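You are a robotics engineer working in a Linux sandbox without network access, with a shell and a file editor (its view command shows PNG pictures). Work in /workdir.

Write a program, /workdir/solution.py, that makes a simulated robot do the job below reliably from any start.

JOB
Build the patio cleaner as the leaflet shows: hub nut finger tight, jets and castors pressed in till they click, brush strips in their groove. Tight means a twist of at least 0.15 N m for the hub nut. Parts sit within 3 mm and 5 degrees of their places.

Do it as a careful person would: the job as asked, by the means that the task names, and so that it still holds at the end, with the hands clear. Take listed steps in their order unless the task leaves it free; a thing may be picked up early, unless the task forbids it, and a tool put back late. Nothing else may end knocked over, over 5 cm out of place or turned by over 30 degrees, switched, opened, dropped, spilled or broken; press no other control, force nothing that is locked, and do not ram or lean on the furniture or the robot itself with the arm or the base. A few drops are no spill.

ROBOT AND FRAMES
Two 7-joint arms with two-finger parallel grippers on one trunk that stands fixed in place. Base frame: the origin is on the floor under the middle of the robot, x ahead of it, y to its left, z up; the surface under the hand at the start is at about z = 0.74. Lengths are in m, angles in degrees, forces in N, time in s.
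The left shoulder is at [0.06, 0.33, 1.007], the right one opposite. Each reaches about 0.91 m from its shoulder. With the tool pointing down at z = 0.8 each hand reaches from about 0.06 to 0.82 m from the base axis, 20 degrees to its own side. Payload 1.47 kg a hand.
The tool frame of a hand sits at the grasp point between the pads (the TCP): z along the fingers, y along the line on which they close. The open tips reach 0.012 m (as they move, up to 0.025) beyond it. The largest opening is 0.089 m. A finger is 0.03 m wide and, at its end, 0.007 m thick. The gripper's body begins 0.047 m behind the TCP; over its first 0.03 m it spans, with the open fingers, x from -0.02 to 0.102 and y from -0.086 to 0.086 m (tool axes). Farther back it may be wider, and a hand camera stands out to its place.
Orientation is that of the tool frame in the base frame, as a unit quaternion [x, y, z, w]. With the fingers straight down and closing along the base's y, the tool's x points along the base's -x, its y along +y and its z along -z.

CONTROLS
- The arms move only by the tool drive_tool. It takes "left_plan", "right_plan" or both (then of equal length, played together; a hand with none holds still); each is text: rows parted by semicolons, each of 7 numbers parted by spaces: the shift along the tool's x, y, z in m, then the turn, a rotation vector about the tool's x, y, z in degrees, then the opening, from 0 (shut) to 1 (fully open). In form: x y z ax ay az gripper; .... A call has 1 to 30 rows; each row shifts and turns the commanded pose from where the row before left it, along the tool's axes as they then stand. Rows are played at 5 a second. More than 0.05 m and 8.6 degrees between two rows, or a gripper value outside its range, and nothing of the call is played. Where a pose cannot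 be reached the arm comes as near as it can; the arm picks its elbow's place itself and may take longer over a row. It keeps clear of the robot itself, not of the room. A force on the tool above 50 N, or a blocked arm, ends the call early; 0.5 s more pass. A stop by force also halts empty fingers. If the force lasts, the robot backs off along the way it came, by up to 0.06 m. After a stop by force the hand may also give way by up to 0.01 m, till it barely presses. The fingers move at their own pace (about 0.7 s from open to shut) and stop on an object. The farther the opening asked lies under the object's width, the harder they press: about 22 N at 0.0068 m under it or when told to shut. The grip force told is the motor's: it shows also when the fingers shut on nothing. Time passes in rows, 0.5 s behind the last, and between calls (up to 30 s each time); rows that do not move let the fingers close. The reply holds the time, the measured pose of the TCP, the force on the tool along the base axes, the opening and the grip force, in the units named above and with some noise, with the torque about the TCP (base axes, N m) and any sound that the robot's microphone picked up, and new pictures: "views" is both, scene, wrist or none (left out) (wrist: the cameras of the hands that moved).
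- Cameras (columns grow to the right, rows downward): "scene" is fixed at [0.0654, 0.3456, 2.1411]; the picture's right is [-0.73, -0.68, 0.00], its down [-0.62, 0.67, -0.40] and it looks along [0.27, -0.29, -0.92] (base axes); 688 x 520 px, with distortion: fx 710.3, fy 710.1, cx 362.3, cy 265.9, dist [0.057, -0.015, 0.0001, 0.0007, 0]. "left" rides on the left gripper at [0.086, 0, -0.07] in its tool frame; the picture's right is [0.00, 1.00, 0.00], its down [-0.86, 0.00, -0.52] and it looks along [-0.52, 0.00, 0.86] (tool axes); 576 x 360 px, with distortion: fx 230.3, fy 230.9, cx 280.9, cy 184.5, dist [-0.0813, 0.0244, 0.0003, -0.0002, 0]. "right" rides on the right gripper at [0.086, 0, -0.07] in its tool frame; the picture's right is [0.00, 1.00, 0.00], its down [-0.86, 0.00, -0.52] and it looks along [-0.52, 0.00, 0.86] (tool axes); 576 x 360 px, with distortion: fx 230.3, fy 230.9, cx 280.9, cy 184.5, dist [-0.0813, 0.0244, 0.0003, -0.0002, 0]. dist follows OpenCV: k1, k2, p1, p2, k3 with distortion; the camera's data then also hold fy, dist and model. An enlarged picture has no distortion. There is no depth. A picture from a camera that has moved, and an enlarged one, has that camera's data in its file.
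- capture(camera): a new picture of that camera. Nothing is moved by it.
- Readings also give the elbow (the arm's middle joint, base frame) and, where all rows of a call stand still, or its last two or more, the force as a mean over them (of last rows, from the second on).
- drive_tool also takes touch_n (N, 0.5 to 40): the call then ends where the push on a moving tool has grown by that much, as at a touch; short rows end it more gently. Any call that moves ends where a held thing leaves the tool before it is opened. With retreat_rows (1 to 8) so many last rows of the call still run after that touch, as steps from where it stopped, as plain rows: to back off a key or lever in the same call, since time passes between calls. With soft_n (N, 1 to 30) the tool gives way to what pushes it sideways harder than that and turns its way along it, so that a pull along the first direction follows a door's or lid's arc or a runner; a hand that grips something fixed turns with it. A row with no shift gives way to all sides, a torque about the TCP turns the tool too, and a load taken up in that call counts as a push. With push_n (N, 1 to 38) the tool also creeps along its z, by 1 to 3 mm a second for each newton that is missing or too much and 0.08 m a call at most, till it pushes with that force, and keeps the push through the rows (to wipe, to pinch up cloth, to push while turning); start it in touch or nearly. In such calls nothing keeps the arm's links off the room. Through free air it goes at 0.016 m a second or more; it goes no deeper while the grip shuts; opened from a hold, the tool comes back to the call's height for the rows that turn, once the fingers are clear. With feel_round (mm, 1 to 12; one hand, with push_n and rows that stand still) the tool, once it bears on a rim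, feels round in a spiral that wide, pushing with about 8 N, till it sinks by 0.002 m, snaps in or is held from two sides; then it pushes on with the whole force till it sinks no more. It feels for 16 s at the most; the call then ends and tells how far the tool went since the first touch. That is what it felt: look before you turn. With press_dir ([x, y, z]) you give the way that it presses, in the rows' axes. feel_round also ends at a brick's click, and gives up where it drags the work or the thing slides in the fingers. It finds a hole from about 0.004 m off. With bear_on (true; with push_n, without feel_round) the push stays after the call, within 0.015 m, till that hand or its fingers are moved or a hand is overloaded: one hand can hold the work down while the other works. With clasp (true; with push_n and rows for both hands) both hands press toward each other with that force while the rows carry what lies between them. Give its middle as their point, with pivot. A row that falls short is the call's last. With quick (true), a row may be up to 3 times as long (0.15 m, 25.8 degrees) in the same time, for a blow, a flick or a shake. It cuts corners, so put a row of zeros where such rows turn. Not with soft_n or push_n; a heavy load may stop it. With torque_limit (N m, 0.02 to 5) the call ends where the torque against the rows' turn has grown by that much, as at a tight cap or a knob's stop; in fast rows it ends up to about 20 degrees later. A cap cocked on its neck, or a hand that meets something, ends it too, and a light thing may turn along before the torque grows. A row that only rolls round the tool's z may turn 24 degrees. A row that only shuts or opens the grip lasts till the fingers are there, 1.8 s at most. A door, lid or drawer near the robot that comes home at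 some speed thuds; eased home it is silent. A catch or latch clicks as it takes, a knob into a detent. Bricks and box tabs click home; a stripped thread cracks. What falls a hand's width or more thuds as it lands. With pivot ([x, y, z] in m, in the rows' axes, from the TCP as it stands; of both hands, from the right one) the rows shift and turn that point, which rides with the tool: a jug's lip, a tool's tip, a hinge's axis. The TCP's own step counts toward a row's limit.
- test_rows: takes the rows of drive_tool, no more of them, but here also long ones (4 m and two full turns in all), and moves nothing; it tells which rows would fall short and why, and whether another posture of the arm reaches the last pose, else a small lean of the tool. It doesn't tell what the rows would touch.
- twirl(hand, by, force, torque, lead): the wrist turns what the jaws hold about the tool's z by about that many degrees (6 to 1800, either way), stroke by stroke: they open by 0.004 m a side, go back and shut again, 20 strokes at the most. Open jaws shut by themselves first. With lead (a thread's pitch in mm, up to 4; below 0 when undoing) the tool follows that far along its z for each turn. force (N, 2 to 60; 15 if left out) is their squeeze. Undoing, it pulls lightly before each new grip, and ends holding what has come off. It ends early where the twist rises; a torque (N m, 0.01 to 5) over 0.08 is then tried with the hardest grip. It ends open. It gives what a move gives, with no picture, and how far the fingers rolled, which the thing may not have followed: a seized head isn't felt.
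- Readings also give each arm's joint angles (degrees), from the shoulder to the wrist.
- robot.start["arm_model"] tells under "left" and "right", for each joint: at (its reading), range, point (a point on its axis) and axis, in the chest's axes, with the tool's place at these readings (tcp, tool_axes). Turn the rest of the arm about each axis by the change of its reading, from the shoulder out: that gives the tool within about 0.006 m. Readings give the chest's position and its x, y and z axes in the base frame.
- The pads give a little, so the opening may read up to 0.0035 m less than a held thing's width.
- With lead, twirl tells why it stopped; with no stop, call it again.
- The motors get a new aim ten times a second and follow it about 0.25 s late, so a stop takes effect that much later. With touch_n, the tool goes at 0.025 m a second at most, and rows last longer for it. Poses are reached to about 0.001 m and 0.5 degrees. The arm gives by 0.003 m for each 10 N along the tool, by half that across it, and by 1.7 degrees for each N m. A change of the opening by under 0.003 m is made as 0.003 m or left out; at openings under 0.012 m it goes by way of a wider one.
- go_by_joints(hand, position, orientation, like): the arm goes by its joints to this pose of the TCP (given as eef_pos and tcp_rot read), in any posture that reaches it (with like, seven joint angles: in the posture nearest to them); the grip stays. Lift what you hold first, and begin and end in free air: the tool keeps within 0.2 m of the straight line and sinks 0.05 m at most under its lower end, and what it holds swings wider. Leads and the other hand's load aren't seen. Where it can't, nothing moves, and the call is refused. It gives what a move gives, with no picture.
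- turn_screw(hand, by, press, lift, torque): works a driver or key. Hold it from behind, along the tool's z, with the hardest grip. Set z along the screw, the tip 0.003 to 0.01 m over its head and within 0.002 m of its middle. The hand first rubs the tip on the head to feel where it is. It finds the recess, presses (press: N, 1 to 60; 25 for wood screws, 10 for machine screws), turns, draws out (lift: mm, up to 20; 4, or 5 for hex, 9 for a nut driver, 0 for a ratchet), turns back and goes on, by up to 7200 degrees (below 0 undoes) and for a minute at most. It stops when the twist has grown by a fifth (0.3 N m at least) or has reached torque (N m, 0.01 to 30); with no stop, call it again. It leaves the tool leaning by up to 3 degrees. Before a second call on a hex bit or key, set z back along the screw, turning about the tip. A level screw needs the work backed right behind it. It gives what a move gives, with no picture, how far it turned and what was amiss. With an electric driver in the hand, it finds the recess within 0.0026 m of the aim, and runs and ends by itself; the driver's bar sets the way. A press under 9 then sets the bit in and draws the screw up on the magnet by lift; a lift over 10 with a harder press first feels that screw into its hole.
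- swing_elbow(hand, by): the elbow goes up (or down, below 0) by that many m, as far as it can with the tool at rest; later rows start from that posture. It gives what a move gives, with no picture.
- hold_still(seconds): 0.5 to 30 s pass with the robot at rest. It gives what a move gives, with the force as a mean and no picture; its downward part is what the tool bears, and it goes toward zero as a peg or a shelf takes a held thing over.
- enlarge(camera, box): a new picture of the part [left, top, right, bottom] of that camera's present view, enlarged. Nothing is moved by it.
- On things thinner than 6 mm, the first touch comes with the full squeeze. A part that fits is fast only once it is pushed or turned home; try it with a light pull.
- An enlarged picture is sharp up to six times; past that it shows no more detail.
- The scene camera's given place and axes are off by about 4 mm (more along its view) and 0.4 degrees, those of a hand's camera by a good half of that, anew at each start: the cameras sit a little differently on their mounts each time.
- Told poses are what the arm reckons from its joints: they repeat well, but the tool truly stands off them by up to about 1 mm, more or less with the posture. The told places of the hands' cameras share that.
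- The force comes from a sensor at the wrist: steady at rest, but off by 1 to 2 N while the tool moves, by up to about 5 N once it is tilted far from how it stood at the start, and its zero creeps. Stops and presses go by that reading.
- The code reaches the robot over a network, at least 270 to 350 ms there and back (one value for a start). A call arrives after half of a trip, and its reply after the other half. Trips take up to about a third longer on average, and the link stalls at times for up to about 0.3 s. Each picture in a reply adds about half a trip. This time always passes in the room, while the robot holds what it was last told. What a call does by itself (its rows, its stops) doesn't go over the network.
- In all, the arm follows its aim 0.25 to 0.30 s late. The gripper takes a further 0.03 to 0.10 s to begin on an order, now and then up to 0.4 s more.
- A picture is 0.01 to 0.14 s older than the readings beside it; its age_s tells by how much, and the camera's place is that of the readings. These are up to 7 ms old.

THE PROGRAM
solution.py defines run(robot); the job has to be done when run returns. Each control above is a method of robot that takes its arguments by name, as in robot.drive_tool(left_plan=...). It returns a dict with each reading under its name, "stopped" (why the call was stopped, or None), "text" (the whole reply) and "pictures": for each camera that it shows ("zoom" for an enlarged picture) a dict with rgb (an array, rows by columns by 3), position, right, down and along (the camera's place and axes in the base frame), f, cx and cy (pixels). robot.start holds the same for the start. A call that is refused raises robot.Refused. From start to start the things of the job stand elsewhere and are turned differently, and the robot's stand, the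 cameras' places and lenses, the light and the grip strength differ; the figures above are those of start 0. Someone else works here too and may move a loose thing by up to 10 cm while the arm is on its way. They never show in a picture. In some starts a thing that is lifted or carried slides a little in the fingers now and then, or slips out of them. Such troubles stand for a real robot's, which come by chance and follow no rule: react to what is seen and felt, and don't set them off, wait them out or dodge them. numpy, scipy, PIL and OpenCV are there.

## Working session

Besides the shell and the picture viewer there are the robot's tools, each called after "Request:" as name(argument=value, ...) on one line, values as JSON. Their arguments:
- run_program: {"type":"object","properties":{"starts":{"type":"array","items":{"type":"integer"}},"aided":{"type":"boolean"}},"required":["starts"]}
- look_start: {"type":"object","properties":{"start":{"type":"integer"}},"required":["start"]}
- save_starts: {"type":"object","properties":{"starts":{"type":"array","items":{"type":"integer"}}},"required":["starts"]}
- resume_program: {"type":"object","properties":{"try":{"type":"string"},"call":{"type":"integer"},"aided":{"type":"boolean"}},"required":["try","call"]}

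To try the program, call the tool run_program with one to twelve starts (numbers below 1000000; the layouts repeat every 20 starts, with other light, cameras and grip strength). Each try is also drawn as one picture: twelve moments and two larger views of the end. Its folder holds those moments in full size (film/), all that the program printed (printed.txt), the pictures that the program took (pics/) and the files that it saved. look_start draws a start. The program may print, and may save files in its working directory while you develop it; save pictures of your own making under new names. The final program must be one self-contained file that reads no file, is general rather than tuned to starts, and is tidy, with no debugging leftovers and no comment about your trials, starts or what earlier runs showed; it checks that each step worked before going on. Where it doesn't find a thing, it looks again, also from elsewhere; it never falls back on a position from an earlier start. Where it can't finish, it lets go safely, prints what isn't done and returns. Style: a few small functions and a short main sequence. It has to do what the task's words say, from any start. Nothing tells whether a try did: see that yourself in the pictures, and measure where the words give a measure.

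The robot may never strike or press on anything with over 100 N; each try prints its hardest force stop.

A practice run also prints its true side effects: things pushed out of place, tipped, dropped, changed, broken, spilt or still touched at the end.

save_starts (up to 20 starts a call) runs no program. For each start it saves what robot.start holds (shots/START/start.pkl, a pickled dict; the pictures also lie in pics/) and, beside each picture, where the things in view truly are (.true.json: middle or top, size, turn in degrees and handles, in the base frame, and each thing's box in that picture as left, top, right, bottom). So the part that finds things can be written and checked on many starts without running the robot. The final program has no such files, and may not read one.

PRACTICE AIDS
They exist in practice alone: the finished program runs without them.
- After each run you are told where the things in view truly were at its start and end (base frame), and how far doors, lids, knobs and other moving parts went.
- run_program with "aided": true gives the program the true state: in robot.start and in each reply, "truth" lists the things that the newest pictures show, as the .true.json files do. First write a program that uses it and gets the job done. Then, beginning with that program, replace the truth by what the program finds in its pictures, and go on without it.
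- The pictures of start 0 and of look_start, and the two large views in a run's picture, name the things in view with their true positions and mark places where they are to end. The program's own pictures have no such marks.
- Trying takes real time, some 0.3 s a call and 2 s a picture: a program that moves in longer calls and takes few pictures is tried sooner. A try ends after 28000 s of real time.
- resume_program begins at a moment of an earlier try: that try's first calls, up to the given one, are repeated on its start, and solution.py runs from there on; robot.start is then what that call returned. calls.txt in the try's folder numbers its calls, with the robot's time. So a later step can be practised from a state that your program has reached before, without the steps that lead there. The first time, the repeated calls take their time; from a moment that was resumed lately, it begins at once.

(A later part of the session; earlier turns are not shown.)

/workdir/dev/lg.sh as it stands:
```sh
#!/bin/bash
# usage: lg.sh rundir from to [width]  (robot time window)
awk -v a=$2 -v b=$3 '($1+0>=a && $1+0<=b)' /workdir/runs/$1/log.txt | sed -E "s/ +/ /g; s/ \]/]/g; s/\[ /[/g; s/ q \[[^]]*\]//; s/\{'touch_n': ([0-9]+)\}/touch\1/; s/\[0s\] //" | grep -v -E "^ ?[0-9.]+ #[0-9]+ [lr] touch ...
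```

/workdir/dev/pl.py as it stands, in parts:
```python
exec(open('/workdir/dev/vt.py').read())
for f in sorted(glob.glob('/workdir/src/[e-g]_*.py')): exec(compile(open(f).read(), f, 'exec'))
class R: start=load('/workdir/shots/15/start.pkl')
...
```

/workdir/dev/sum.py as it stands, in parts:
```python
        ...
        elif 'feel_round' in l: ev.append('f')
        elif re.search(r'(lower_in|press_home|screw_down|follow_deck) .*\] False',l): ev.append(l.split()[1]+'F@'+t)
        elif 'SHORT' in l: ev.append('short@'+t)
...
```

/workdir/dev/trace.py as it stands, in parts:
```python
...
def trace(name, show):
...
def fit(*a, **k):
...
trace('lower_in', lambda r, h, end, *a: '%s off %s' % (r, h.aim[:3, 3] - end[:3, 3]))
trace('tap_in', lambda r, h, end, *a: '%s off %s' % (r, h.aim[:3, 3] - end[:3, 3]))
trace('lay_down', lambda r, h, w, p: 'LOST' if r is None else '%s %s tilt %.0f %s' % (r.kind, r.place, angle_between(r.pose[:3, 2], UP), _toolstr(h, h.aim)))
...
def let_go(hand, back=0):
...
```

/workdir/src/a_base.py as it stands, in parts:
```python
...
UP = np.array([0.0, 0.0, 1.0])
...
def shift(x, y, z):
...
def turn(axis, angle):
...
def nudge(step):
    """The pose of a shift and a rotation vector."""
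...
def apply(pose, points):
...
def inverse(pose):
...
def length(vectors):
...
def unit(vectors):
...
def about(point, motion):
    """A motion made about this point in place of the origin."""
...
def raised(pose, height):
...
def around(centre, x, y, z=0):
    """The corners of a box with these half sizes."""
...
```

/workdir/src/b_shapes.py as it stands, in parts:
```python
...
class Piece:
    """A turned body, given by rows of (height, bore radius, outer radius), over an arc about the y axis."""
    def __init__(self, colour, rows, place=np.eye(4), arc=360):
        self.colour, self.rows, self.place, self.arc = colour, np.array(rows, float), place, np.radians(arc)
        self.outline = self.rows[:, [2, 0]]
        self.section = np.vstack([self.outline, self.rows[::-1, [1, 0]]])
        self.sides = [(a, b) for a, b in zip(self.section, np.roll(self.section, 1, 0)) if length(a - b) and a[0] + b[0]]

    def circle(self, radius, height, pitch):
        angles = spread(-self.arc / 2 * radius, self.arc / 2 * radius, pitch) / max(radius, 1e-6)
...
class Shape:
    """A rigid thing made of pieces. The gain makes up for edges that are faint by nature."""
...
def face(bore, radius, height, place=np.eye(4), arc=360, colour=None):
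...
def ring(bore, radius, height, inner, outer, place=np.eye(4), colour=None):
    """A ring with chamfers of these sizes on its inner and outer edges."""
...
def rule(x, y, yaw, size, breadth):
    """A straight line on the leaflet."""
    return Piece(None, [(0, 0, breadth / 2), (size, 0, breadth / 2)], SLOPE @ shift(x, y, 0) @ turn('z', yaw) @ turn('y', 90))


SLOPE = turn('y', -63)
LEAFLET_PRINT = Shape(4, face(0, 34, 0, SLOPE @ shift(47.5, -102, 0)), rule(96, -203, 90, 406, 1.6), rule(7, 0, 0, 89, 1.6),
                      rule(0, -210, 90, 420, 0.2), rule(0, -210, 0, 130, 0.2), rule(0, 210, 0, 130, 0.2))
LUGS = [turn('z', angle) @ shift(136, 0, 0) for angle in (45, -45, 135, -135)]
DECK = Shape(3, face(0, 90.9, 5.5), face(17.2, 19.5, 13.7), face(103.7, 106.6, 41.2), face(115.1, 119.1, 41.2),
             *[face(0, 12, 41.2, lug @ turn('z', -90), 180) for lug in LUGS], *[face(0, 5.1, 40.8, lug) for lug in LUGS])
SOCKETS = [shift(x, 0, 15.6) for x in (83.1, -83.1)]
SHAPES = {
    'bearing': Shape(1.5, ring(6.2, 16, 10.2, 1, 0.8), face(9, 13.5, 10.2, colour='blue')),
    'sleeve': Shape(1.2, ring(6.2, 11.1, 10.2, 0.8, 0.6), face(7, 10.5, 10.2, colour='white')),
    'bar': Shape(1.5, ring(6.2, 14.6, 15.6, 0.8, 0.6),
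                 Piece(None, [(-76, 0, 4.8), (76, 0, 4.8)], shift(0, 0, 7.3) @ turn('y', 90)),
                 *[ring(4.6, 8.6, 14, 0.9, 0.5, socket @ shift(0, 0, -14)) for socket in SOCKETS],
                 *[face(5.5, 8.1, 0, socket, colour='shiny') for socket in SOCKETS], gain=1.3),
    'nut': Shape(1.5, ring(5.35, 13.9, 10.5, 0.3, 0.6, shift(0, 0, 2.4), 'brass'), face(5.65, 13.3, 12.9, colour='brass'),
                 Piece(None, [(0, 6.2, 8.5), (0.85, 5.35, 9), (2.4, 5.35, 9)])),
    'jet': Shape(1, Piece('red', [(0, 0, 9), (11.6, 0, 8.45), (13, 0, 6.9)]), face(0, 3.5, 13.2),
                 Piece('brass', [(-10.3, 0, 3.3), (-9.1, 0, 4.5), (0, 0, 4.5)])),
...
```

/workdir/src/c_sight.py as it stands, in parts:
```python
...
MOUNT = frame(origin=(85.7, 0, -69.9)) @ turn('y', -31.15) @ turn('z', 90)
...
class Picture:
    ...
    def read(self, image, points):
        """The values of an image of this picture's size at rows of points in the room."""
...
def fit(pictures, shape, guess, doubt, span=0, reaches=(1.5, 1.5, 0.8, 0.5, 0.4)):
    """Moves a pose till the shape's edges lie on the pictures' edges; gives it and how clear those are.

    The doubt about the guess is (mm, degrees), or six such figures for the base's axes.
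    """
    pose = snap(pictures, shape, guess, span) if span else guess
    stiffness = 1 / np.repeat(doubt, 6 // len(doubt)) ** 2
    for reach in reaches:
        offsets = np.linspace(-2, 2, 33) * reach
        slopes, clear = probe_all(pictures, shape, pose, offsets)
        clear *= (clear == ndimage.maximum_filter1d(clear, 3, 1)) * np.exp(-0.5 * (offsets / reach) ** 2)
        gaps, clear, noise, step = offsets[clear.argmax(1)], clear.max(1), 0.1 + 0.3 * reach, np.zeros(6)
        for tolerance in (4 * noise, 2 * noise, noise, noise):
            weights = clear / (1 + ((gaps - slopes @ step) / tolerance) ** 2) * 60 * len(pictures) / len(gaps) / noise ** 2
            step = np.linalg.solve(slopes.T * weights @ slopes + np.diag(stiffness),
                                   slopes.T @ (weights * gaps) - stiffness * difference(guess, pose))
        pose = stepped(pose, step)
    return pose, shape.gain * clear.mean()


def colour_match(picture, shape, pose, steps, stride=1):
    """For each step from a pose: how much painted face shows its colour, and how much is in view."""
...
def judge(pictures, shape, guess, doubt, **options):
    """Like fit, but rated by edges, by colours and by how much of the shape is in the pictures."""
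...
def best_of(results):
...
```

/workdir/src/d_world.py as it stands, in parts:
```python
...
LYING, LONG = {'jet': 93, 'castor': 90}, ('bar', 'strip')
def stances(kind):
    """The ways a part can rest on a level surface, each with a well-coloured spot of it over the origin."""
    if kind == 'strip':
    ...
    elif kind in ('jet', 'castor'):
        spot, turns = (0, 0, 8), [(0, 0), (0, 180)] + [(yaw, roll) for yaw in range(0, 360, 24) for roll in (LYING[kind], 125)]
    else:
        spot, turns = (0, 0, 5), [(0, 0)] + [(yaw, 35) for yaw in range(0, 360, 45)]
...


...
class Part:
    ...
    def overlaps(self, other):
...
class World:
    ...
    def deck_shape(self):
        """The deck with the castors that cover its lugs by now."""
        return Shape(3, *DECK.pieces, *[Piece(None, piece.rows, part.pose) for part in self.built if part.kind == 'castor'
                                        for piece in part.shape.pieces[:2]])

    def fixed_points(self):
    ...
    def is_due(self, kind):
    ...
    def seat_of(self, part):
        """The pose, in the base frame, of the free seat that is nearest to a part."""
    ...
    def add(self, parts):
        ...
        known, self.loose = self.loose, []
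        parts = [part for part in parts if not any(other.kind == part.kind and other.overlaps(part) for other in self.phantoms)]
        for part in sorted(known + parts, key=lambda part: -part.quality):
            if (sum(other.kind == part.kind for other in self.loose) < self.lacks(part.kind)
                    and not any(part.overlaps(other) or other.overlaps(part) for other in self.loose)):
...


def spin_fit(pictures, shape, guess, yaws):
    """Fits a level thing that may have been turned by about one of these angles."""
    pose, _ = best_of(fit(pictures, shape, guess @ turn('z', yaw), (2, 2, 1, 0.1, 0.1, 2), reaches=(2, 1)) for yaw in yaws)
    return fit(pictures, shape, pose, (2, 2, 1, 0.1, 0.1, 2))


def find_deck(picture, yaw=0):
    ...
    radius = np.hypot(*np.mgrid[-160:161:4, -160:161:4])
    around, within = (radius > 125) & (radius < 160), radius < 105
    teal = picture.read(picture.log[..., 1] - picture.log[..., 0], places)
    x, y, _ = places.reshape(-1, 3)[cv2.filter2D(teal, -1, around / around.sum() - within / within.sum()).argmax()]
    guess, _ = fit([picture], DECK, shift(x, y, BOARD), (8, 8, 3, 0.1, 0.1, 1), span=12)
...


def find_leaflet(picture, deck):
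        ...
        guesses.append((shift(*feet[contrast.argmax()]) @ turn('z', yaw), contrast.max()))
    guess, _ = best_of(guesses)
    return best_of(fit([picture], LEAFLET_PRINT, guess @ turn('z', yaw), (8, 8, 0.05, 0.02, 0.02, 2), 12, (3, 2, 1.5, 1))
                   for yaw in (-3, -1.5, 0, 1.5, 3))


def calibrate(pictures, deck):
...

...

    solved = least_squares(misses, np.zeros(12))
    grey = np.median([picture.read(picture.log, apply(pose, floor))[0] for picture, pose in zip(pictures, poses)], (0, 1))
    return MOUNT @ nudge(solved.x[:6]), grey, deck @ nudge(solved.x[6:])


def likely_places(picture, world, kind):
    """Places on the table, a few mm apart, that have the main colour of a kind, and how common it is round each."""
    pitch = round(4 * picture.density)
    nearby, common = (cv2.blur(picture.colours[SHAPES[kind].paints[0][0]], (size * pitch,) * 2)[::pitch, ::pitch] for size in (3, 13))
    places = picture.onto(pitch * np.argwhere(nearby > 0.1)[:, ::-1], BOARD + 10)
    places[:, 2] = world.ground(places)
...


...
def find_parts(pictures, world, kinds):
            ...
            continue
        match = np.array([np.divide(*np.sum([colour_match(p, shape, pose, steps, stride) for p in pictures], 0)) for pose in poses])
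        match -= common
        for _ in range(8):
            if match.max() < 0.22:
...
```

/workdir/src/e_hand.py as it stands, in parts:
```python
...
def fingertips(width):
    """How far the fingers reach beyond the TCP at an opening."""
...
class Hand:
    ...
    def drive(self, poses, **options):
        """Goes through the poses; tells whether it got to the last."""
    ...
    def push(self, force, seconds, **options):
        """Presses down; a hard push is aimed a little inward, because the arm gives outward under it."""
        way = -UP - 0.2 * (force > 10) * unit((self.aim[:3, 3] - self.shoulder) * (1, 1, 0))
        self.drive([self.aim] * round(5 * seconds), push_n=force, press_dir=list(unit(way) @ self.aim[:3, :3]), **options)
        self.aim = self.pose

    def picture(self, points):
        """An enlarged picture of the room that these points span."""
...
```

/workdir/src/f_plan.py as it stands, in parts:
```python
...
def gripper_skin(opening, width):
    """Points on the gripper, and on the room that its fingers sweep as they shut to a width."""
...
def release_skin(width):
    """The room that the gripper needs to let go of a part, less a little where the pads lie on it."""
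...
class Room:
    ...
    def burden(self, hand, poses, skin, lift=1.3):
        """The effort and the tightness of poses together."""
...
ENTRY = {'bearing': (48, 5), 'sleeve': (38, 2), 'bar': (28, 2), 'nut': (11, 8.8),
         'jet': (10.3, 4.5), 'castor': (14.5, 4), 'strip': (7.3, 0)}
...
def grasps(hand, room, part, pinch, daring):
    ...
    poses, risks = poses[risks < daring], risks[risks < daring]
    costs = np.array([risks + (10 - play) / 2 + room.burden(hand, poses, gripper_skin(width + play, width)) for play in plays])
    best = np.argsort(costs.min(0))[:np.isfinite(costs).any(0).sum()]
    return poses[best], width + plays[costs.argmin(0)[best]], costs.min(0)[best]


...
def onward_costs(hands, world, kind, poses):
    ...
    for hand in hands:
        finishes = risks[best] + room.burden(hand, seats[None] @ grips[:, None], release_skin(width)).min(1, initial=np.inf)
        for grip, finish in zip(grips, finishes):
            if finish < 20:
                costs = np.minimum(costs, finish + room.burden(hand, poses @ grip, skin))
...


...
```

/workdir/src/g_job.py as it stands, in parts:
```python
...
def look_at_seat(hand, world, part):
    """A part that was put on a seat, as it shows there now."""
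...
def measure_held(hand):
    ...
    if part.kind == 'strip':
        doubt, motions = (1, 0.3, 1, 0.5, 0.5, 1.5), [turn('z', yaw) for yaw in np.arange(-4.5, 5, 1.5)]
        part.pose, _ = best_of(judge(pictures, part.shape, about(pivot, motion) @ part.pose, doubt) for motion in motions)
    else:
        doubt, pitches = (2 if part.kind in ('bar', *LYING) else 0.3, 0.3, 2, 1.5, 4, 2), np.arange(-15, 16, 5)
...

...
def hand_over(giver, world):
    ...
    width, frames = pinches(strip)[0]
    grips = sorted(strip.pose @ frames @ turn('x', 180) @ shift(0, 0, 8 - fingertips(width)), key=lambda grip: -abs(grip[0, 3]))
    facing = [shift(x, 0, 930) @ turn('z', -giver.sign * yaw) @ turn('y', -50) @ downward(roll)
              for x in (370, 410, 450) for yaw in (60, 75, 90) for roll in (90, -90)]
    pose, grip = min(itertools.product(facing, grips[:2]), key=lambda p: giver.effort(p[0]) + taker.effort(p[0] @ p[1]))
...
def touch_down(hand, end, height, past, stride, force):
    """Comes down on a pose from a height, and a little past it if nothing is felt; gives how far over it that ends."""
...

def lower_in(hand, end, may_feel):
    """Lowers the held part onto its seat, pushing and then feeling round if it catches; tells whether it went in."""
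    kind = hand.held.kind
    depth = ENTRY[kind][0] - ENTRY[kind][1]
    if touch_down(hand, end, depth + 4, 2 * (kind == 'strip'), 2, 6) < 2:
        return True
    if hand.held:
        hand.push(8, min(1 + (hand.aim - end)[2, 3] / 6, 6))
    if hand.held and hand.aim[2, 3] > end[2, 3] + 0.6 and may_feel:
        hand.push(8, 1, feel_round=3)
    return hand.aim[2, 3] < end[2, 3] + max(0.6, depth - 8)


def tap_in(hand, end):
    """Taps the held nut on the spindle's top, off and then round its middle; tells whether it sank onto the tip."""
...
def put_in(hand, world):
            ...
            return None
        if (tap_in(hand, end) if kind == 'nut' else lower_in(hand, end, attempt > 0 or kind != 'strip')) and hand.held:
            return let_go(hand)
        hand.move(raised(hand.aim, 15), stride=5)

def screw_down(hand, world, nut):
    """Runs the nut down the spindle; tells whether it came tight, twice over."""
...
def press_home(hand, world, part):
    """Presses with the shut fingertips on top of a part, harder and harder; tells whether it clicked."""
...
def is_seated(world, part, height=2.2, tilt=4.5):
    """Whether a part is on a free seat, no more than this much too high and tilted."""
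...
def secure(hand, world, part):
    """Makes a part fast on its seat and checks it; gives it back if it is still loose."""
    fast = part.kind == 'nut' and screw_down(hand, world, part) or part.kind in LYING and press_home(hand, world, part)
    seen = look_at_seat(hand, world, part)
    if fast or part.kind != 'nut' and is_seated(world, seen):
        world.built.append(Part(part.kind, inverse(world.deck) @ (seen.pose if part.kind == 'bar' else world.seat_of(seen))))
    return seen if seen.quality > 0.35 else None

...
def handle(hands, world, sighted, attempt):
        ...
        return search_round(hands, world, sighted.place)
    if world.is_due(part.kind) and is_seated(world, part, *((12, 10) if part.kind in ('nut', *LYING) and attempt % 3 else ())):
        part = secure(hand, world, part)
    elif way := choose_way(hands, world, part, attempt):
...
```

```bash
cd /workdir; dev/lg.sh 025_start38 960 1125 260 | grep -v "scan\|follow"; echo; dev/lg.sh 025_start29 690 960 200 | grep -v "scan" | cut -c1-200
```

```text
 963.3 choose_way z87 #349 [3s] c13.8 l [387 -360 779] lean 50 cam+50 roll -56 w26+10 in hand [-5. 0. 19.4]
 987.0 pick z89 #360 ok w25.5 fit q0.62 d [-0.1 0.8 0.1 -0. 0. 0.3]
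 994.1 REFUSED go_by_joints it found no way there; nothing moved
 997.9 REFUSED go_by_joints it found no way there; nothing moved
 997.9 travel z89 #364 SHORT l [381 -5 844] lean 40 cam-40 roll -131 miss [-1.1 0.5 85.6 0.1 0.1 -0.]
 997.9 measure_held z90 #365 castor [395 -5 913] err [0.4 -0.2 -0.8] tilt 0/0 yaw 90.3/-167.0 q0.71 slide [0.2 -0.6 -0.1 0.1 0.3 -0.1]
1010.8 measure_held z92 #369 castor [590 -3 829] err [-0.7 0.3 -0.2] tilt 1/0 yaw 0.4/104.0 q0.70 slide [0.1 0.1 -0.1 -0.1 0.1 0.2]
1010.8 line_up z92 #369 [1s] l [590 13 818] lean 40 cam-40 roll 124
1015.0 #371 l touch6 [589.7 12.2 827.4] w25.5 F [0.1 -0.2 0.] ['touched']
1018.5 #372 l {'push_n': 8} [590.9 12.1 815.8] w25.5 F [-3.6 1.3 7.] []
1018.5 lower_in z92 #372 True off [1.1 -0.7 -2.4]
1039.6 #383 l touch3 [590.8 -3.6 845.2] w0.0 F [-0.1 -0.2 1.3] ['touched']
1041.9 #384 l {'push_n': 14} [591.5 -4.1 843.9] w0.0 F [-0.7 0.8 14.3] []
1044.2 #385 l {'push_n': 19} [591.4 -4. 843.2] w0.0 F [-3.8 2.6 20.4] ['heard: snap']
1045.5 press_home z92 #386 True
1061.1 look_at_seat z96 #397 [3s] castor [591 -4 799] err [-0.8 1. -0.1] tilt 0/0 yaw 44.2/103.0 q0.64 off [-0.1 0. -0.2] []
1061.1 install z96 #397 [15s] ======== castor True
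1085.0 inspect z98 #404 [2s] castor [517 -265 763] err [0.4 -0.7 -1.2] tilt 90/90 yaw 46.8/47.0 q0.63
1085.0 choose_way z98 #405 [2s] c25.4 r [527 -265 786] lean 33 cam-29 roll -55 w26+4 in hand [10. 0. 21.9]
1105.3 pick z99 #413 ok w25.5 fit q0.61 d [0.4 0.8 0.6 0.1 0.1 -1.]
1107.1 #414 r {} [534.4 -260.1 859.8] w0.0 F [-0.5 0.9 0.2] ['stopped in row 5 (right hand): the held thing left the tool; the commanded pose is now the measured one']
1107.1 travel z99 #414 SHORT r [595 -220 836] lean 60 cam+60 roll 93 miss [-60.2 -40.6 23.9 -69.1 90.7 -100.5]
1107.1 line_up z99 #414 LOST

 708.0 inspect z69 #247 [1s] jet [535 -163 760] err [0.2 -0.4 0.7] tilt 93/93 yaw 144.8/130.0 q0.69
 708.0 choose_way z69 #248 [1s] c61.4 r [531 -180 784] lean 42 cam+38 roll 31 w10+4 in hand [-0.3 -0. 32.9] RELAY r [417 -324 774] lean 42 cam+38 roll 53
 726.5 pick z70 #257 FAILED w12.8 fit q0.68 d [-0.9 -0.2 -0.3 -0.2 0.1 -0.2]
 751.2 inspect z74 #266 [1s] jet [541 -161 759] err [-0.7 0.1 -0.5] tilt 93/93 yaw 121.0/-44.0 q0.66
 763.2 choose_way z74 #270 [1s] c56.8 l [528 -169 784] lean 40 cam+40 roll 78 w10+10 in hand [-0.3 -0. 32.9] RELAY l [595 565 775] lean 40 cam+40 roll -84
 781.5 #280 l {} [529.2 -168.5 795.2] w0.0 F [-0.2 -0.5 -0.1] ['stopped in row 3 (left hand): the held thing left the tool; the commanded pose is now the measured one']
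 781.5 pick z75 #280 FAILED w0.0 fit q0.65 d [1.2 -0.1 -0. -0.1 0.1 0.3]
 815.8 inspect z79 #291 [1s] jet [541 -133 759] err [-0.9 -0.4 0.2] tilt 93/93 yaw -115.5/69.0 q0.67
 815.8 choose_way z79 #292 [2s] c30.4 r [525 -126 782] lean 50 cam+50 roll -49 w18+6 in hand [-10. -0. 24.]
 821.9 follow_deck z80 #294 [1s] True deck [492 99 778] err [-0.1 -0.6 -0.7] tilt 0/0 yaw -5.6/-95.0
 837.6 pick z81 #302 ok w16.8 fit q0.70 d [0.6 0.7 0.2 -0. -0. 0.4]
 846.6 measure_held z82 #305 jet [498 183 823] err [-0. -1.4 0.] tilt 1/2 yaw 100.9/-133.0 q0.72 slide [0.6 -0.5 -1. 0.2 -0.8 -0.4]
 846.6 line_up z82 #305 r [477 178 818] lean 40 cam-40 roll 140
 850.5 lower_in z82 #307 True off [0. 0. 0.]
 867.8 #315 r {'push_n': 14} [498.5 182.3 828.6] w0.0 F [0.2 -1.3 13.3] ['heard: snap']
 869.0 press_home z82 #316 True
 883.2 follow_deck z86 #327 [2s] True deck [491 100 779] err [-0.6 -0.2 0.5] tilt 0/0 yaw -5.5/-95.0
 883.2 look_at_seat z86 #327 [3s] jet [496 182 798] err [-0.1 -0.7 -0.2] tilt 0/0 yaw 101.2/-131.0 q0.72 off [-0.7 -0.3 0.] ['bar 92.4']
 883.2 install z86 #327 [28s] ======== jet True
 895.9 inspect z88 #331 [2s] castor [374 -213 764] err [-0.1 1.7 -0.5] tilt 90/90 yaw 7.3/7.0 q0.61
 895.9 choose_way z88 #332 [3s] c12.4 r [376 -232 780] lean 40 cam-40 roll -100 w26+10 in hand [-0. 0. 21.9]
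 914.3 pick z89 #340 ok w26.0 fit q0.64 d [0.6 -0.6 0.4 0.3 0. 1.]
 922.2 measure_held z90 #343 castor [597 185 830] err [-0.3 -0.7 0.9] tilt 1/1 yaw -170.5/-103.0 q0.79 slide [0.7 -0.4 -1.1 -0.2 -0.8 -0.5]
 922.2 follow_deck z91 #344 True deck [491 100 780] err [-1.3 0.2 1.] tilt 0/0 yaw -5.5/-95.0
 927.0 measure_held z92 #346 castor [404 206 829] err [-0.4 -1.4 1.3] tilt 0/1 yaw -140.6/-73.0 q0.79 slide [-0. -0.2 0. 0.2 -0.1 0.5]
 927.0 follow_deck z93 #347 False deck [491 100 780] err [-1.3 0.2 1.] tilt 0/0 yaw -5.5/-95.0
 932.3 follow_deck z94 #349 [1s] True deck [492 100 780] err [-0.3 -0.1 0.7] tilt 0/0 yaw -5.5/-95.0
 938.0 measure_held z95 #351 castor [405 205 828] err [-0.5 -0.4 1.2] tilt 0/1 yaw -140.6/-73.0 q0.79 slide [-0. -0.1 0. 0.1 0.1 0.3]
 938.0 follow_deck z96 #352 False deck [492 100 780] err [-0.3 -0.1 0.7] tilt 0/0 yaw -5.5/-95.0
 943.2 follow_deck z97 #354 [1s] True deck [492 100 780] err [-0.2 -0. 0.5] tilt 0/0 yaw -5.6/-95.0
 947.8 measure_held z98 #356 castor [578 -6 828] err [-0.7 -0.6 1.3] tilt 0/1 yaw -170.9/-103.0 q0.79 slide [0. -0.1 0.1 0.1 0.6 0.3]
 947.8 follow_deck z99 #357 True deck [492 100 780] err [-0.3 0.4 0.8] tilt 0/0 yaw -5.5/-95.0
 947.8 line_up z99 #357 [6s] r [581 -21 821] lean 50 cam+50 roll 68
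 952.4 #359 r touch6 [581.4 -21.1 830.4] w26.0 F [2.9 -1.3 -0.2] ['touched']
 955.8 #360 r {'push_n': 8} [581.6 -21.2 819.1] w26.0 F [1.9 -2.9 8.] []
 955.8 lower_in z99 #360 True off [0.4 -0.5 -1.6]
```

```bash
cd /workdir; cat src/a_base.py; awk 'length>120{print FILENAME":"FNR": "length}' src/*.py
```

```text
"""Builds the patio cleaner: hub stack, jets, castors and brush strips.

Lengths are in mm, angles in degrees, forces in N. A pose is a 4 x 4 matrix in the base frame.
"""
import collections
import copy
import itertools

import cv2
import numpy as np
from scipy import ndimage
from scipy.optimize import least_squares
from scipy.spatial import ConvexHull, cKDTree
from scipy.spatial.transform import Rotation

TABLE, BOARD = 740.0, 750.0
UP = np.array([0.0, 0.0, 1.0])


# ---------------------------------------------------------------- geometry

def frame(axes=np.eye(3), origin=(0, 0, 0)):
    pose = np.eye(4)
    pose[:3, :3], pose[:3, 3] = axes, origin
    return pose


def shift(x, y, z):
    return frame(origin=(x, y, z))


def turn(axis, angle):
    return frame(Rotation.from_euler(axis, angle, degrees=True).as_matrix())


def nudge(step):
    """The pose of a shift and a rotation vector."""
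    return frame(Rotation.from_rotvec(step[3:], degrees=True).as_matrix(), step[:3])


def difference(a, b):
    """The shift and rotation vector, in the base's axes, that lead from pose a to pose b."""
    return np.r_[b[:3, 3] - a[:3, 3], Rotation.from_matrix(b[:3, :3] @ a[:3, :3].T).as_rotvec(degrees=True)]


def stepped(pose, step):
    """The pose that lies this difference away."""
    return frame(nudge(step)[:3, :3] @ pose[:3, :3], pose[:3, 3] + step[:3])


def apply(pose, points):
    return (np.reshape(points, (-1, 3)) @ pose[:3, :3].T + pose[:3, 3]).reshape(np.shape(points))


def inverse(pose):
    return frame(pose[:3, :3].T, -pose[:3, 3] @ pose[:3, :3])


def length(vectors):
    return np.sqrt(np.einsum('...i,...i', vectors, vectors))


def unit(vectors):
    return vectors / (length(vectors)[..., None] + 1e-12)


def azimuth(vector):
    return np.degrees(np.arctan2(vector[..., 1], vector[..., 0]))


def angle_between(a, b):
    return np.degrees(np.arccos(np.clip(unit(a) @ unit(b), -1, 1)))


def swing(a, b):
    """The shortest turn that takes one direction to another, as a rotation vector."""
    return unit(np.cross(a, b)) * angle_between(a, b)


def rotation(vector):
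    return nudge(np.r_[0, 0, 0, vector])


def about(point, motion):
    """A motion made about this point in place of the origin."""
    return shift(*point) @ motion @ shift(*np.negative(point))


def raised(pose, height):
    return shift(0, 0, height) @ pose


def around(centre, x, y, z=0):
    """The corners of a box with these half sizes."""
    return centre + np.array(list(itertools.product((-x, x), (-y, y), (-z, z))))


def wrap(angle):
    return (angle + 180) % 360 - 180


def spread(low, high, pitch):
    """The middles of equal steps, each at most a pitch long, between two values or points."""
    count = max(1, int(np.ceil(np.linalg.norm(np.subtract(high, low)) / pitch)))
    return np.linspace(low, high, 2 * count + 1)[1::2]

src/b_shapes.py:11: 121
src/b_shapes.py:85: 126
src/b_shapes.py:89: 124
src/b_shapes.py:93: 121
src/b_shapes.py:102: 122
src/c_sight.py:120: 123
src/d_world.py:21: 127
src/d_world.py:106: 122
src/d_world.py:163: 128
src/d_world.py:172: 123
src/d_world.py:200: 121
src/d_world.py:216: 122
src/d_world.py:223: 134
src/d_world.py:263: 132
src/e_hand.py:170: 122
src/f_plan.py:196: 127
src/f_plan.py:255: 124
src/g_job.py:164: 122
src/g_job.py:245: 128
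src/g_job.py:392: 125
src/g_job.py:424: 127
```

```bash
cd /workdir; grep -h "look_at_seat.* nut" runs/0[12]*/log.txt | sed 's/.*tilt/tilt/' | awk '{print $2,$5,$7,$8,$9}' | tr -d '[]' | tr '\n' ';'; echo; for f in b_shapes:11 b_shapes:85 b_shapes:89 b_shapes:93 b_shapes:102 c_sight:120 d_world:21 d_world:106 d_world:163 d_world:172 d_world:200 d_world:216 d_world:223 d_world:263 e_hand:170 f_plan:196 f_plan:255 g_job:164 g_job:245; do sed -n "${f#*:}p" src/${f%:*}.py | cut -c1-50; done | head -0
```

```text
0/0 q0.68  0.2 -0.3;1/0 q0.75 -0.1 -0.4 0.6;0/0 q0.67 -0. -0.5 1.8;1/0 q0.75  0.1 -0.3;1/0 q0.70  0. -0.2;0/0 q0.73  0.3 -0.6;0/0 q0.74  0.5 -0.5;1/0 q0.74 -0. -0.3 0.1;2/0 q0.65 -0.3 -0. 0.8;1/0 q0.69 0.1 0.1 1.5;0/0 q0.75  0.3 -0.2;1/0 q0.76 0. 0. 0.4;2/0 q0.66 -0.1 -0.1 1.;2/0 q0.70 -0. 0.5 0.8;1/0 q0.72 -0.2 -0.3 1.;2/0 q0.61 -0.2 -0.2 1.;0/0 q0.70 -0.1 -0.1 1.2;1/0 q0.75 -0.1 -0.1 0.2;1/0 q0.68 0.3 0.3 0.7;1/0 q0.69  0.1 -0.4;2/0 q0.62 -0.1 0.1 2.;1/0 q0.71 -0.1 -0.1 0.4;1/0 q0.72  0.3 -0.4;0/0 q0.71 -0.2 -0. 0.5;1/0 q0.70 0.1 0.2 0.8;2/0 q0.64 -0.2 0.1 1.3;2/0 q0.67 -0.1 0.4 0.9;1/0 q0.63 -0.3 -0.5 2.;0/0 q0.73 -0.1 -0. 0.1;2/90 q0.40 -0.2 3.3 -1.9;0/0 q0.66  0. -0.2;0/0 q0.64 -0.1 -0.1 1.;1/0 q0.73 -0.2 -0.2 0.5;1/0 q0.75 -0. -0. -0.7;1/180 q0.31 -0.1 -0.2 -4.5;1/180 q0.69 -0.2 -0.3 -1.2;1/180 q0.62 -0.1 0.1 -1.5;2/180 q0.59 -0.1 -0.1 -1.2;1/180 q0.62 -0.3 -0.4 -1.2;2/180 q0.63  0.1 -0.3;2/180 q0.69  0. 0.;4/180 q0.61 -0. -0.3 -1.3;4/180 q0.59  0.9 -0.2;2/180 q0.62 -0.1 -0.5 -1.3;4/180 q0.62  0.2 -0.6;4/180 q0.61 -0. -0.3 -1.3;1/180 q0.69  0.2 0.3;0/0 q0.74 -0.1 -0.3 -0.9;0/0 q0.72  0. -0.1;0/0 q0.73  0.2 -0.2;0/0 q0.71 -0.3 0.1 0.9;0/0 q0.71  0.1 -0.2;0/0 q0.72  0. -0.2;0/0 q0.72  0. -0.1;0/0 q0.70 -0.2 -0.2 0.3;0/0 q0.75  0.1 -0.2;0/0 q0.69  0.1 -0.1;0/0 q0.66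  0.1 -0.2;
```

```bash
cd /workdir; cp -r src /tmp/src_before_tidy; python3 - <<'E'
def edit(name, *pairs):
    p='/workdir/src/'+name+'.py'; s=open(p).read()
    for a,b in pairs:
        assert s.count(a)==1,(name,a,s.count(a)); s=s.replace(a,b)
    open(p,'w').write(s)
edit('b_shapes',
("""        self.sides = [(a, b) for a, b in zip(self.section, np.roll(self.section, 1, 0)) if length(a - b) and a[0] + b[0]]
""","""        self.sides = [(a, b) for a, b in zip(self.section, np.roll(self.section, 1, 0))
                      if length(a - b) and a[0] + b[0]]
"""),
("""    return Piece(None, [(0, 0, breadth / 2), (size, 0, breadth / 2)], SLOPE @ shift(x, y, 0) @ turn('z', yaw) @ turn('y', 90))
""","""    place = SLOPE @ shift(x, y, 0) @ turn('z', yaw) @ turn('y', 90)
    return Piece(None, [(0, 0, breadth / 2), (size, 0, breadth / 2)], place)
"""),
("""LEAFLET_PRINT = Shape(4, face(0, 34, 0, SLOPE @ shift(47.5, -102, 0)), rule(96, -203, 90, 406, 1.6), rule(7, 0, 0, 89, 1.6),
""","""LEAFLET_PRINT = Shape(4, face(0, 34, 0, SLOPE @ shift(47.5, -102, 0)),
                      rule(96, -203, 90, 406, 1.6), rule(7, 0, 0, 89, 1.6),
"""),
("""             *[face(0, 12, 41.2, lug @ turn('z', -90), 180) for lug in LUGS], *[face(0, 5.1, 40.8, lug) for lug in LUGS])
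""","""             *[face(0, 12, 41.2, lug @ turn('z', -90), 180) for lug in LUGS],
             *[face(0, 5.1, 40.8, lug) for lug in LUGS])
"""),
("""    'nut': Shape(1.5, ring(5.35, 13.9, 10.5, 0.3, 0.6, shift(0, 0, 2.4), 'brass'), face(5.65, 13.3, 12.9, colour='brass'),
""","""    'nut': Shape(1.5, ring(5.35, 13.9, 10.5, 0.3, 0.6, shift(0, 0, 2.4), 'brass'),
                 face(5.65, 13.3, 12.9, colour='brass'),
"""))
edit('c_sight',
("""            weights = clear / (1 + ((gaps - slopes @ step) / tolerance) ** 2) * 60 * len(pictures) / len(gaps) / noise ** 2
""","""            agreement = clear / (1 + ((gaps - slopes @ step) / tolerance) ** 2)
            weights = agreement * 60 * len(pictures) / len(gaps) / noise ** 2
"""))
edit('d_world',
("""        spot, turns = (0, 0, 8), [(0, 0), (0, 180)] + [(yaw, roll) for yaw in range(0, 360, 24) for roll in (LYING[kind], 125)]
""","""        spot, turns = (0, 0, 8), [(0, 0), (0, 180), *itertools.product(range(0, 360, 24), (LYING[kind], 125))]
"""),
("""        return Shape(3, *DECK.pieces, *[Piece(None, piece.rows, part.pose) for part in self.built if part.kind == 'castor'
                                        for piece in part.shape.pieces[:2]])
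""","""        castors = [part for part in self.built if part.kind == 'castor']
        covers = [Piece(None, piece.rows, part.pose) for part in castors for piece in part.shape.pieces[:2]]
        return Shape(3, *DECK.pieces, *covers)
"""),
("""        parts = [part for part in parts if not any(other.kind == part.kind and other.overlaps(part) for other in self.phantoms)]
""","""        parts = [part for part in parts
                 if not any(other.kind == part.kind and other.overlaps(part) for other in self.phantoms)]
"""),
("""    pose, _ = best_of(fit(pictures, shape, guess @ turn('z', yaw), (2, 2, 1, 0.1, 0.1, 2), reaches=(2, 1)) for yaw in yaws)
    return fit(pictures, shape, pose, (2, 2, 1, 0.1, 0.1, 2))
""","""    doubt = (2, 2, 1, 0.1, 0.1, 2)
    pose, _ = best_of(fit(pictures, shape, guess @ turn('z', yaw), doubt, reaches=(2, 1)) for yaw in yaws)
    return fit(pictures, shape, pose, doubt)
"""),
("""    around, within = (radius > 125) & (radius < 160), radius < 105
""","""    beside, within = (radius > 125) & (radius < 160), radius < 105
"""),
("around / around.sum() - within","beside / beside.sum() - within"),
("""    guess, _ = best_of(guesses)
    return best_of(fit([picture], LEAFLET_PRINT, guess @ turn('z', yaw), (8, 8, 0.05, 0.02, 0.02, 2), 12, (3, 2, 1.5, 1))
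""","""    (guess, _), doubt = best_of(guesses), (8, 8, 0.05, 0.02, 0.02, 2)
    return best_of(fit([picture], LEAFLET_PRINT, guess @ turn('z', yaw), doubt, 12, (3, 2, 1.5, 1))
"""),
("""    grey = np.median([picture.read(picture.log, apply(pose, floor))[0] for picture, pose in zip(pictures, poses)], (0, 1))
    return MOUNT @ nudge(solved.x[:6]), grey, deck @ nudge(solved.x[6:])
""","""    greys = [picture.read(picture.log, apply(pose, floor))[0] for picture, pose in zip(pictures, poses)]
    return MOUNT @ nudge(solved.x[:6]), np.median(greys, (0, 1)), deck @ nudge(solved.x[6:])
"""),
("""    pitch = round(4 * picture.density)
    nearby, common = (cv2.blur(picture.colours[SHAPES[kind].paints[0][0]], (size * pitch,) * 2)[::pitch, ::pitch] for size in (3, 13))
""","""    pitch, colour = round(4 * picture.density), picture.colours[SHAPES[kind].paints[0][0]]
    nearby, common = (cv2.blur(colour, (size * pitch,) * 2)[::pitch, ::pitch] for size in (3, 13))
"""),
("""        match = np.array([np.divide(*np.sum([colour_match(p, shape, pose, steps, stride) for p in pictures], 0)) for pose in poses])
        match -= common
""","""        match = np.array([np.divide(*np.sum([colour_match(p, shape, pose, steps, stride) for p in pictures], 0))
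                          for pose in poses]) - common
"""))
edit('e_hand',
("""        way = -UP - 0.2 * (force > 10) * unit((self.aim[:3, 3] - self.shoulder) * (1, 1, 0))
        self.drive([self.aim] * round(5 * seconds), push_n=force, press_dir=list(unit(way) @ self.aim[:3, :3]), **options)
""","""        way = unit(-UP - 0.2 * (force > 10) * unit((self.aim[:3, 3] - self.shoulder) * (1, 1, 0)))
        self.drive([self.aim] * round(5 * seconds), push_n=force, press_dir=list(way @ self.aim[:3, :3]), **options)
"""))
edit('f_plan',
("""    costs = np.array([risks + (10 - play) / 2 + room.burden(hand, poses, gripper_skin(width + play, width)) for play in plays])
""","""    costs = np.array([risks + (10 - play) / 2 + room.burden(hand, poses, gripper_skin(width + play, width))
                      for play in plays])
"""),
("""        finishes = risks[best] + room.burden(hand, seats[None] @ grips[:, None], release_skin(width)).min(1, initial=np.inf)
        for grip, finish in zip(grips, finishes):
""","""        finishes = room.burden(hand, seats[None] @ grips[:, None], release_skin(width)).min(1, initial=np.inf)
        for grip, finish in zip(grips, risks[best] + finishes):
"""))
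edit('g_job',
("""        doubt, motions = (1, 0.3, 1, 0.5, 0.5, 1.5), [turn('z', yaw) for yaw in np.arange(-4.5, 5, 1.5)]
        part.pose, _ = best_of(judge(pictures, part.shape, about(pivot, motion) @ part.pose, doubt) for motion in motions)
""","""        guesses = [about(pivot, turn('z', yaw)) @ part.pose for yaw in np.arange(-4.5, 5, 1.5)]
        part.pose, _ = best_of(judge(pictures, part.shape, guess, (1, 0.3, 1, 0.5, 0.5, 1.5)) for guess in guesses)
"""),
("""    grips = sorted(strip.pose @ frames @ turn('x', 180) @ shift(0, 0, 8 - fingertips(width)), key=lambda grip: -abs(grip[0, 3]))
""","""    grips = sorted(strip.pose @ frames @ turn('x', 180) @ shift(0, 0, 8 - fingertips(width)),
                   key=lambda grip: -abs(grip[0, 3]))
"""),
('''def lower_in(hand, end, may_feel):
    """Lowers the held part onto its seat, pushing and then feeling round if it catches; tells whether it went in."""
    kind = hand.held.kind
    depth = ENTRY[kind][0] - ENTRY[kind][1]
    if touch_down(hand, end, depth + 4, 2 * (kind == 'strip'), 2, 6) < 2:
        return True
    if hand.held:
        hand.push(8, min(1 + (hand.aim - end)[2, 3] / 6, 6))
    if hand.held and hand.aim[2, 3] > end[2, 3] + 0.6 and may_feel:
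        hand.push(8, 1, feel_round=3)
    return hand.aim[2, 3] < end[2, 3] + max(0.6, depth - 8)
''','''def lower_in(hand, end):
    """Lowers the held part onto its seat, pushing and then feeling round if it catches; tells whether it went in."""
    depth = ENTRY[hand.held.kind][0] - ENTRY[hand.held.kind][1]
    if touch_down(hand, end, depth + 4, 0, 2, 6) < 2:
        return True
    if hand.held:
        hand.push(8, min(1 + (hand.aim - end)[2, 3] / 6, 6))
    if hand.held and hand.aim[2, 3] > end[2, 3] + 0.6:
        hand.push(8, 1, feel_round=3)
    return hand.aim[2, 3] < end[2, 3] + max(0.6, depth - 8)


def lower_strip(hand, end, again):
    """Lowers the held strip into the groove; tells whether it went in.

    The hand's camera can't tell how far a strip has slid down in the fingers; a touch above the rim does.
    """
    depth = ENTRY['strip'][0]
    height = touch_down(hand, end, depth + 4, 2, 2, 6)
    if height > depth + 1.5 and hand.held:
        hand.held.pose = inverse(hand.aim) @ raised(hand.aim @ hand.held.pose, depth - height)
        return False
    if height > 2 and hand.held:
        hand.push(8, 1 + height / 6)
    if hand.aim[2, 3] > end[2, 3] + 2 and hand.held and again:
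        hand.push(8, 1, feel_round=3)
    return hand.aim[2, 3] < end[2, 3] + (depth - 2 if again else 2)
'''),
("""        if (tap_in(hand, end) if kind == 'nut' else lower_in(hand, end, attempt > 0 or kind != 'strip')) and hand.held:
            return let_go(hand)
""","""        went_in = (tap_in(hand, end) if kind == 'nut' else
                   lower_strip(hand, end, attempt > 0) if kind == 'strip' else lower_in(hand, end))
        if went_in and hand.held:
            return let_go(hand)
"""),
('''    """Makes a part fast on its seat and checks it; gives it back if it is still loose."""
    fast = part.kind == 'nut' and screw_down(hand, world, part) or part.kind in LYING and press_home(hand, world, part)
    seen = look_at_seat(hand, world, part)
    if fast or part.kind != 'nut' and is_seated(world, seen):
        world.built.append(Part(part.kind, inverse(world.deck) @ (seen.pose if part.kind == 'bar' else world.seat_of(seen))))
''','''    """Makes a part fast on its seat, checks it and notes it as built in; gives it as it then shows, or None."""
    tight = part.kind == 'nut' and screw_down(hand, world, part)
    clicked = part.kind in LYING and press_home(hand, world, part)
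    seen = look_at_seat(hand, world, part)
    if (tight and is_seated(world, seen, 4, 10)) if part.kind == 'nut' else (clicked or is_seated(world, seen)):
        pose = seen.pose if part.kind == 'bar' else world.seat_of(seen)
        world.built.append(Part(part.kind, inverse(world.deck) @ pose))
'''),
("""    if world.is_due(part.kind) and is_seated(world, part, *((12, 10) if part.kind in ('nut', *LYING) and attempt % 3 else ())):
""","""    slack = (12 if attempt % 3 else 6, 10) if part.kind in ('nut', *LYING) else ()
    if world.is_due(part.kind) and is_seated(world, part, *slack):
"""))
p='/workdir/dev/trace.py'; s=open(p).read()
s=s.replace("trace('tap_in'","trace('lower_strip', lambda r, h, end, *a: '%s off %s' % (r, h.aim[:3, 3] - end[:3, 3]))\ntrace('tap_in'"); open(p,'w').write(s)
p='/workdir/dev/sum.py'; s=open(p).read()
s=s.replace("(lower_in|","(lower_in|lower_strip|tap_in|"); open(p,'w').write(s)
E
awk 'length>120{print FILENAME":"FNR": "length}' src/*.py; python3 - <<'E'
import re,ast,glob
s=''.join(open(f).read() for f in sorted(glob.glob('/workdir/src/[a-g]_*.py')))
t=ast.parse(s)
names=[n.name for n in ast.walk(t) if isinstance(n,(ast.FunctionDef,ast.ClassDef))]+[x.id for n in t.body if isinstance(n,ast.Assign) for tg in n.targets for x in ast.walk(tg) if isinstance(x,ast.Name)]
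print([n for n in names if len(re.findall(r'\b'+n+r'\b',s))<2])
print([c for c in ('teal','dark','blue','red','black','grey','white','brass','shiny') if s.count("'"+c+"'")<2])
E
```

```text
[]
['teal']
```

```bash
cd /workdir && wc -l src/*.py && grep -n "teal" src/*.py && cat dev/mk.sh
```

```text
  106 src/a_base.py
  117 src/b_shapes.py
  166 src/c_sight.py
  286 src/d_world.py
  185 src/e_hand.py
  303 src/f_plan.py
  486 src/g_job.py
 1649 total
src/c_sight.py:30:        self.colours = {'red': ramp(red, 0.3, 0.55), 'teal': ramp(red, -0.15, -0.3), 'dark': -light,
src/d_world.py:180:    """The deck, which shows as a plain disc on the teal board, and how clear it is."""
src/d_world.py:184:    teal = picture.read(picture.log[..., 1] - picture.log[..., 0], places)
src/d_world.py:185:    x, y, _ = places.reshape(-1, 3)[cv2.filter2D(teal, -1, beside / beside.sum() - within / within.sum()).argmax()]
#!/bin/bash
# usage: mk.sh lib exp  -> solution.py
cat "$@" > /workdir/solution.py; python3 -m py_compile /workdir/solution.py
```

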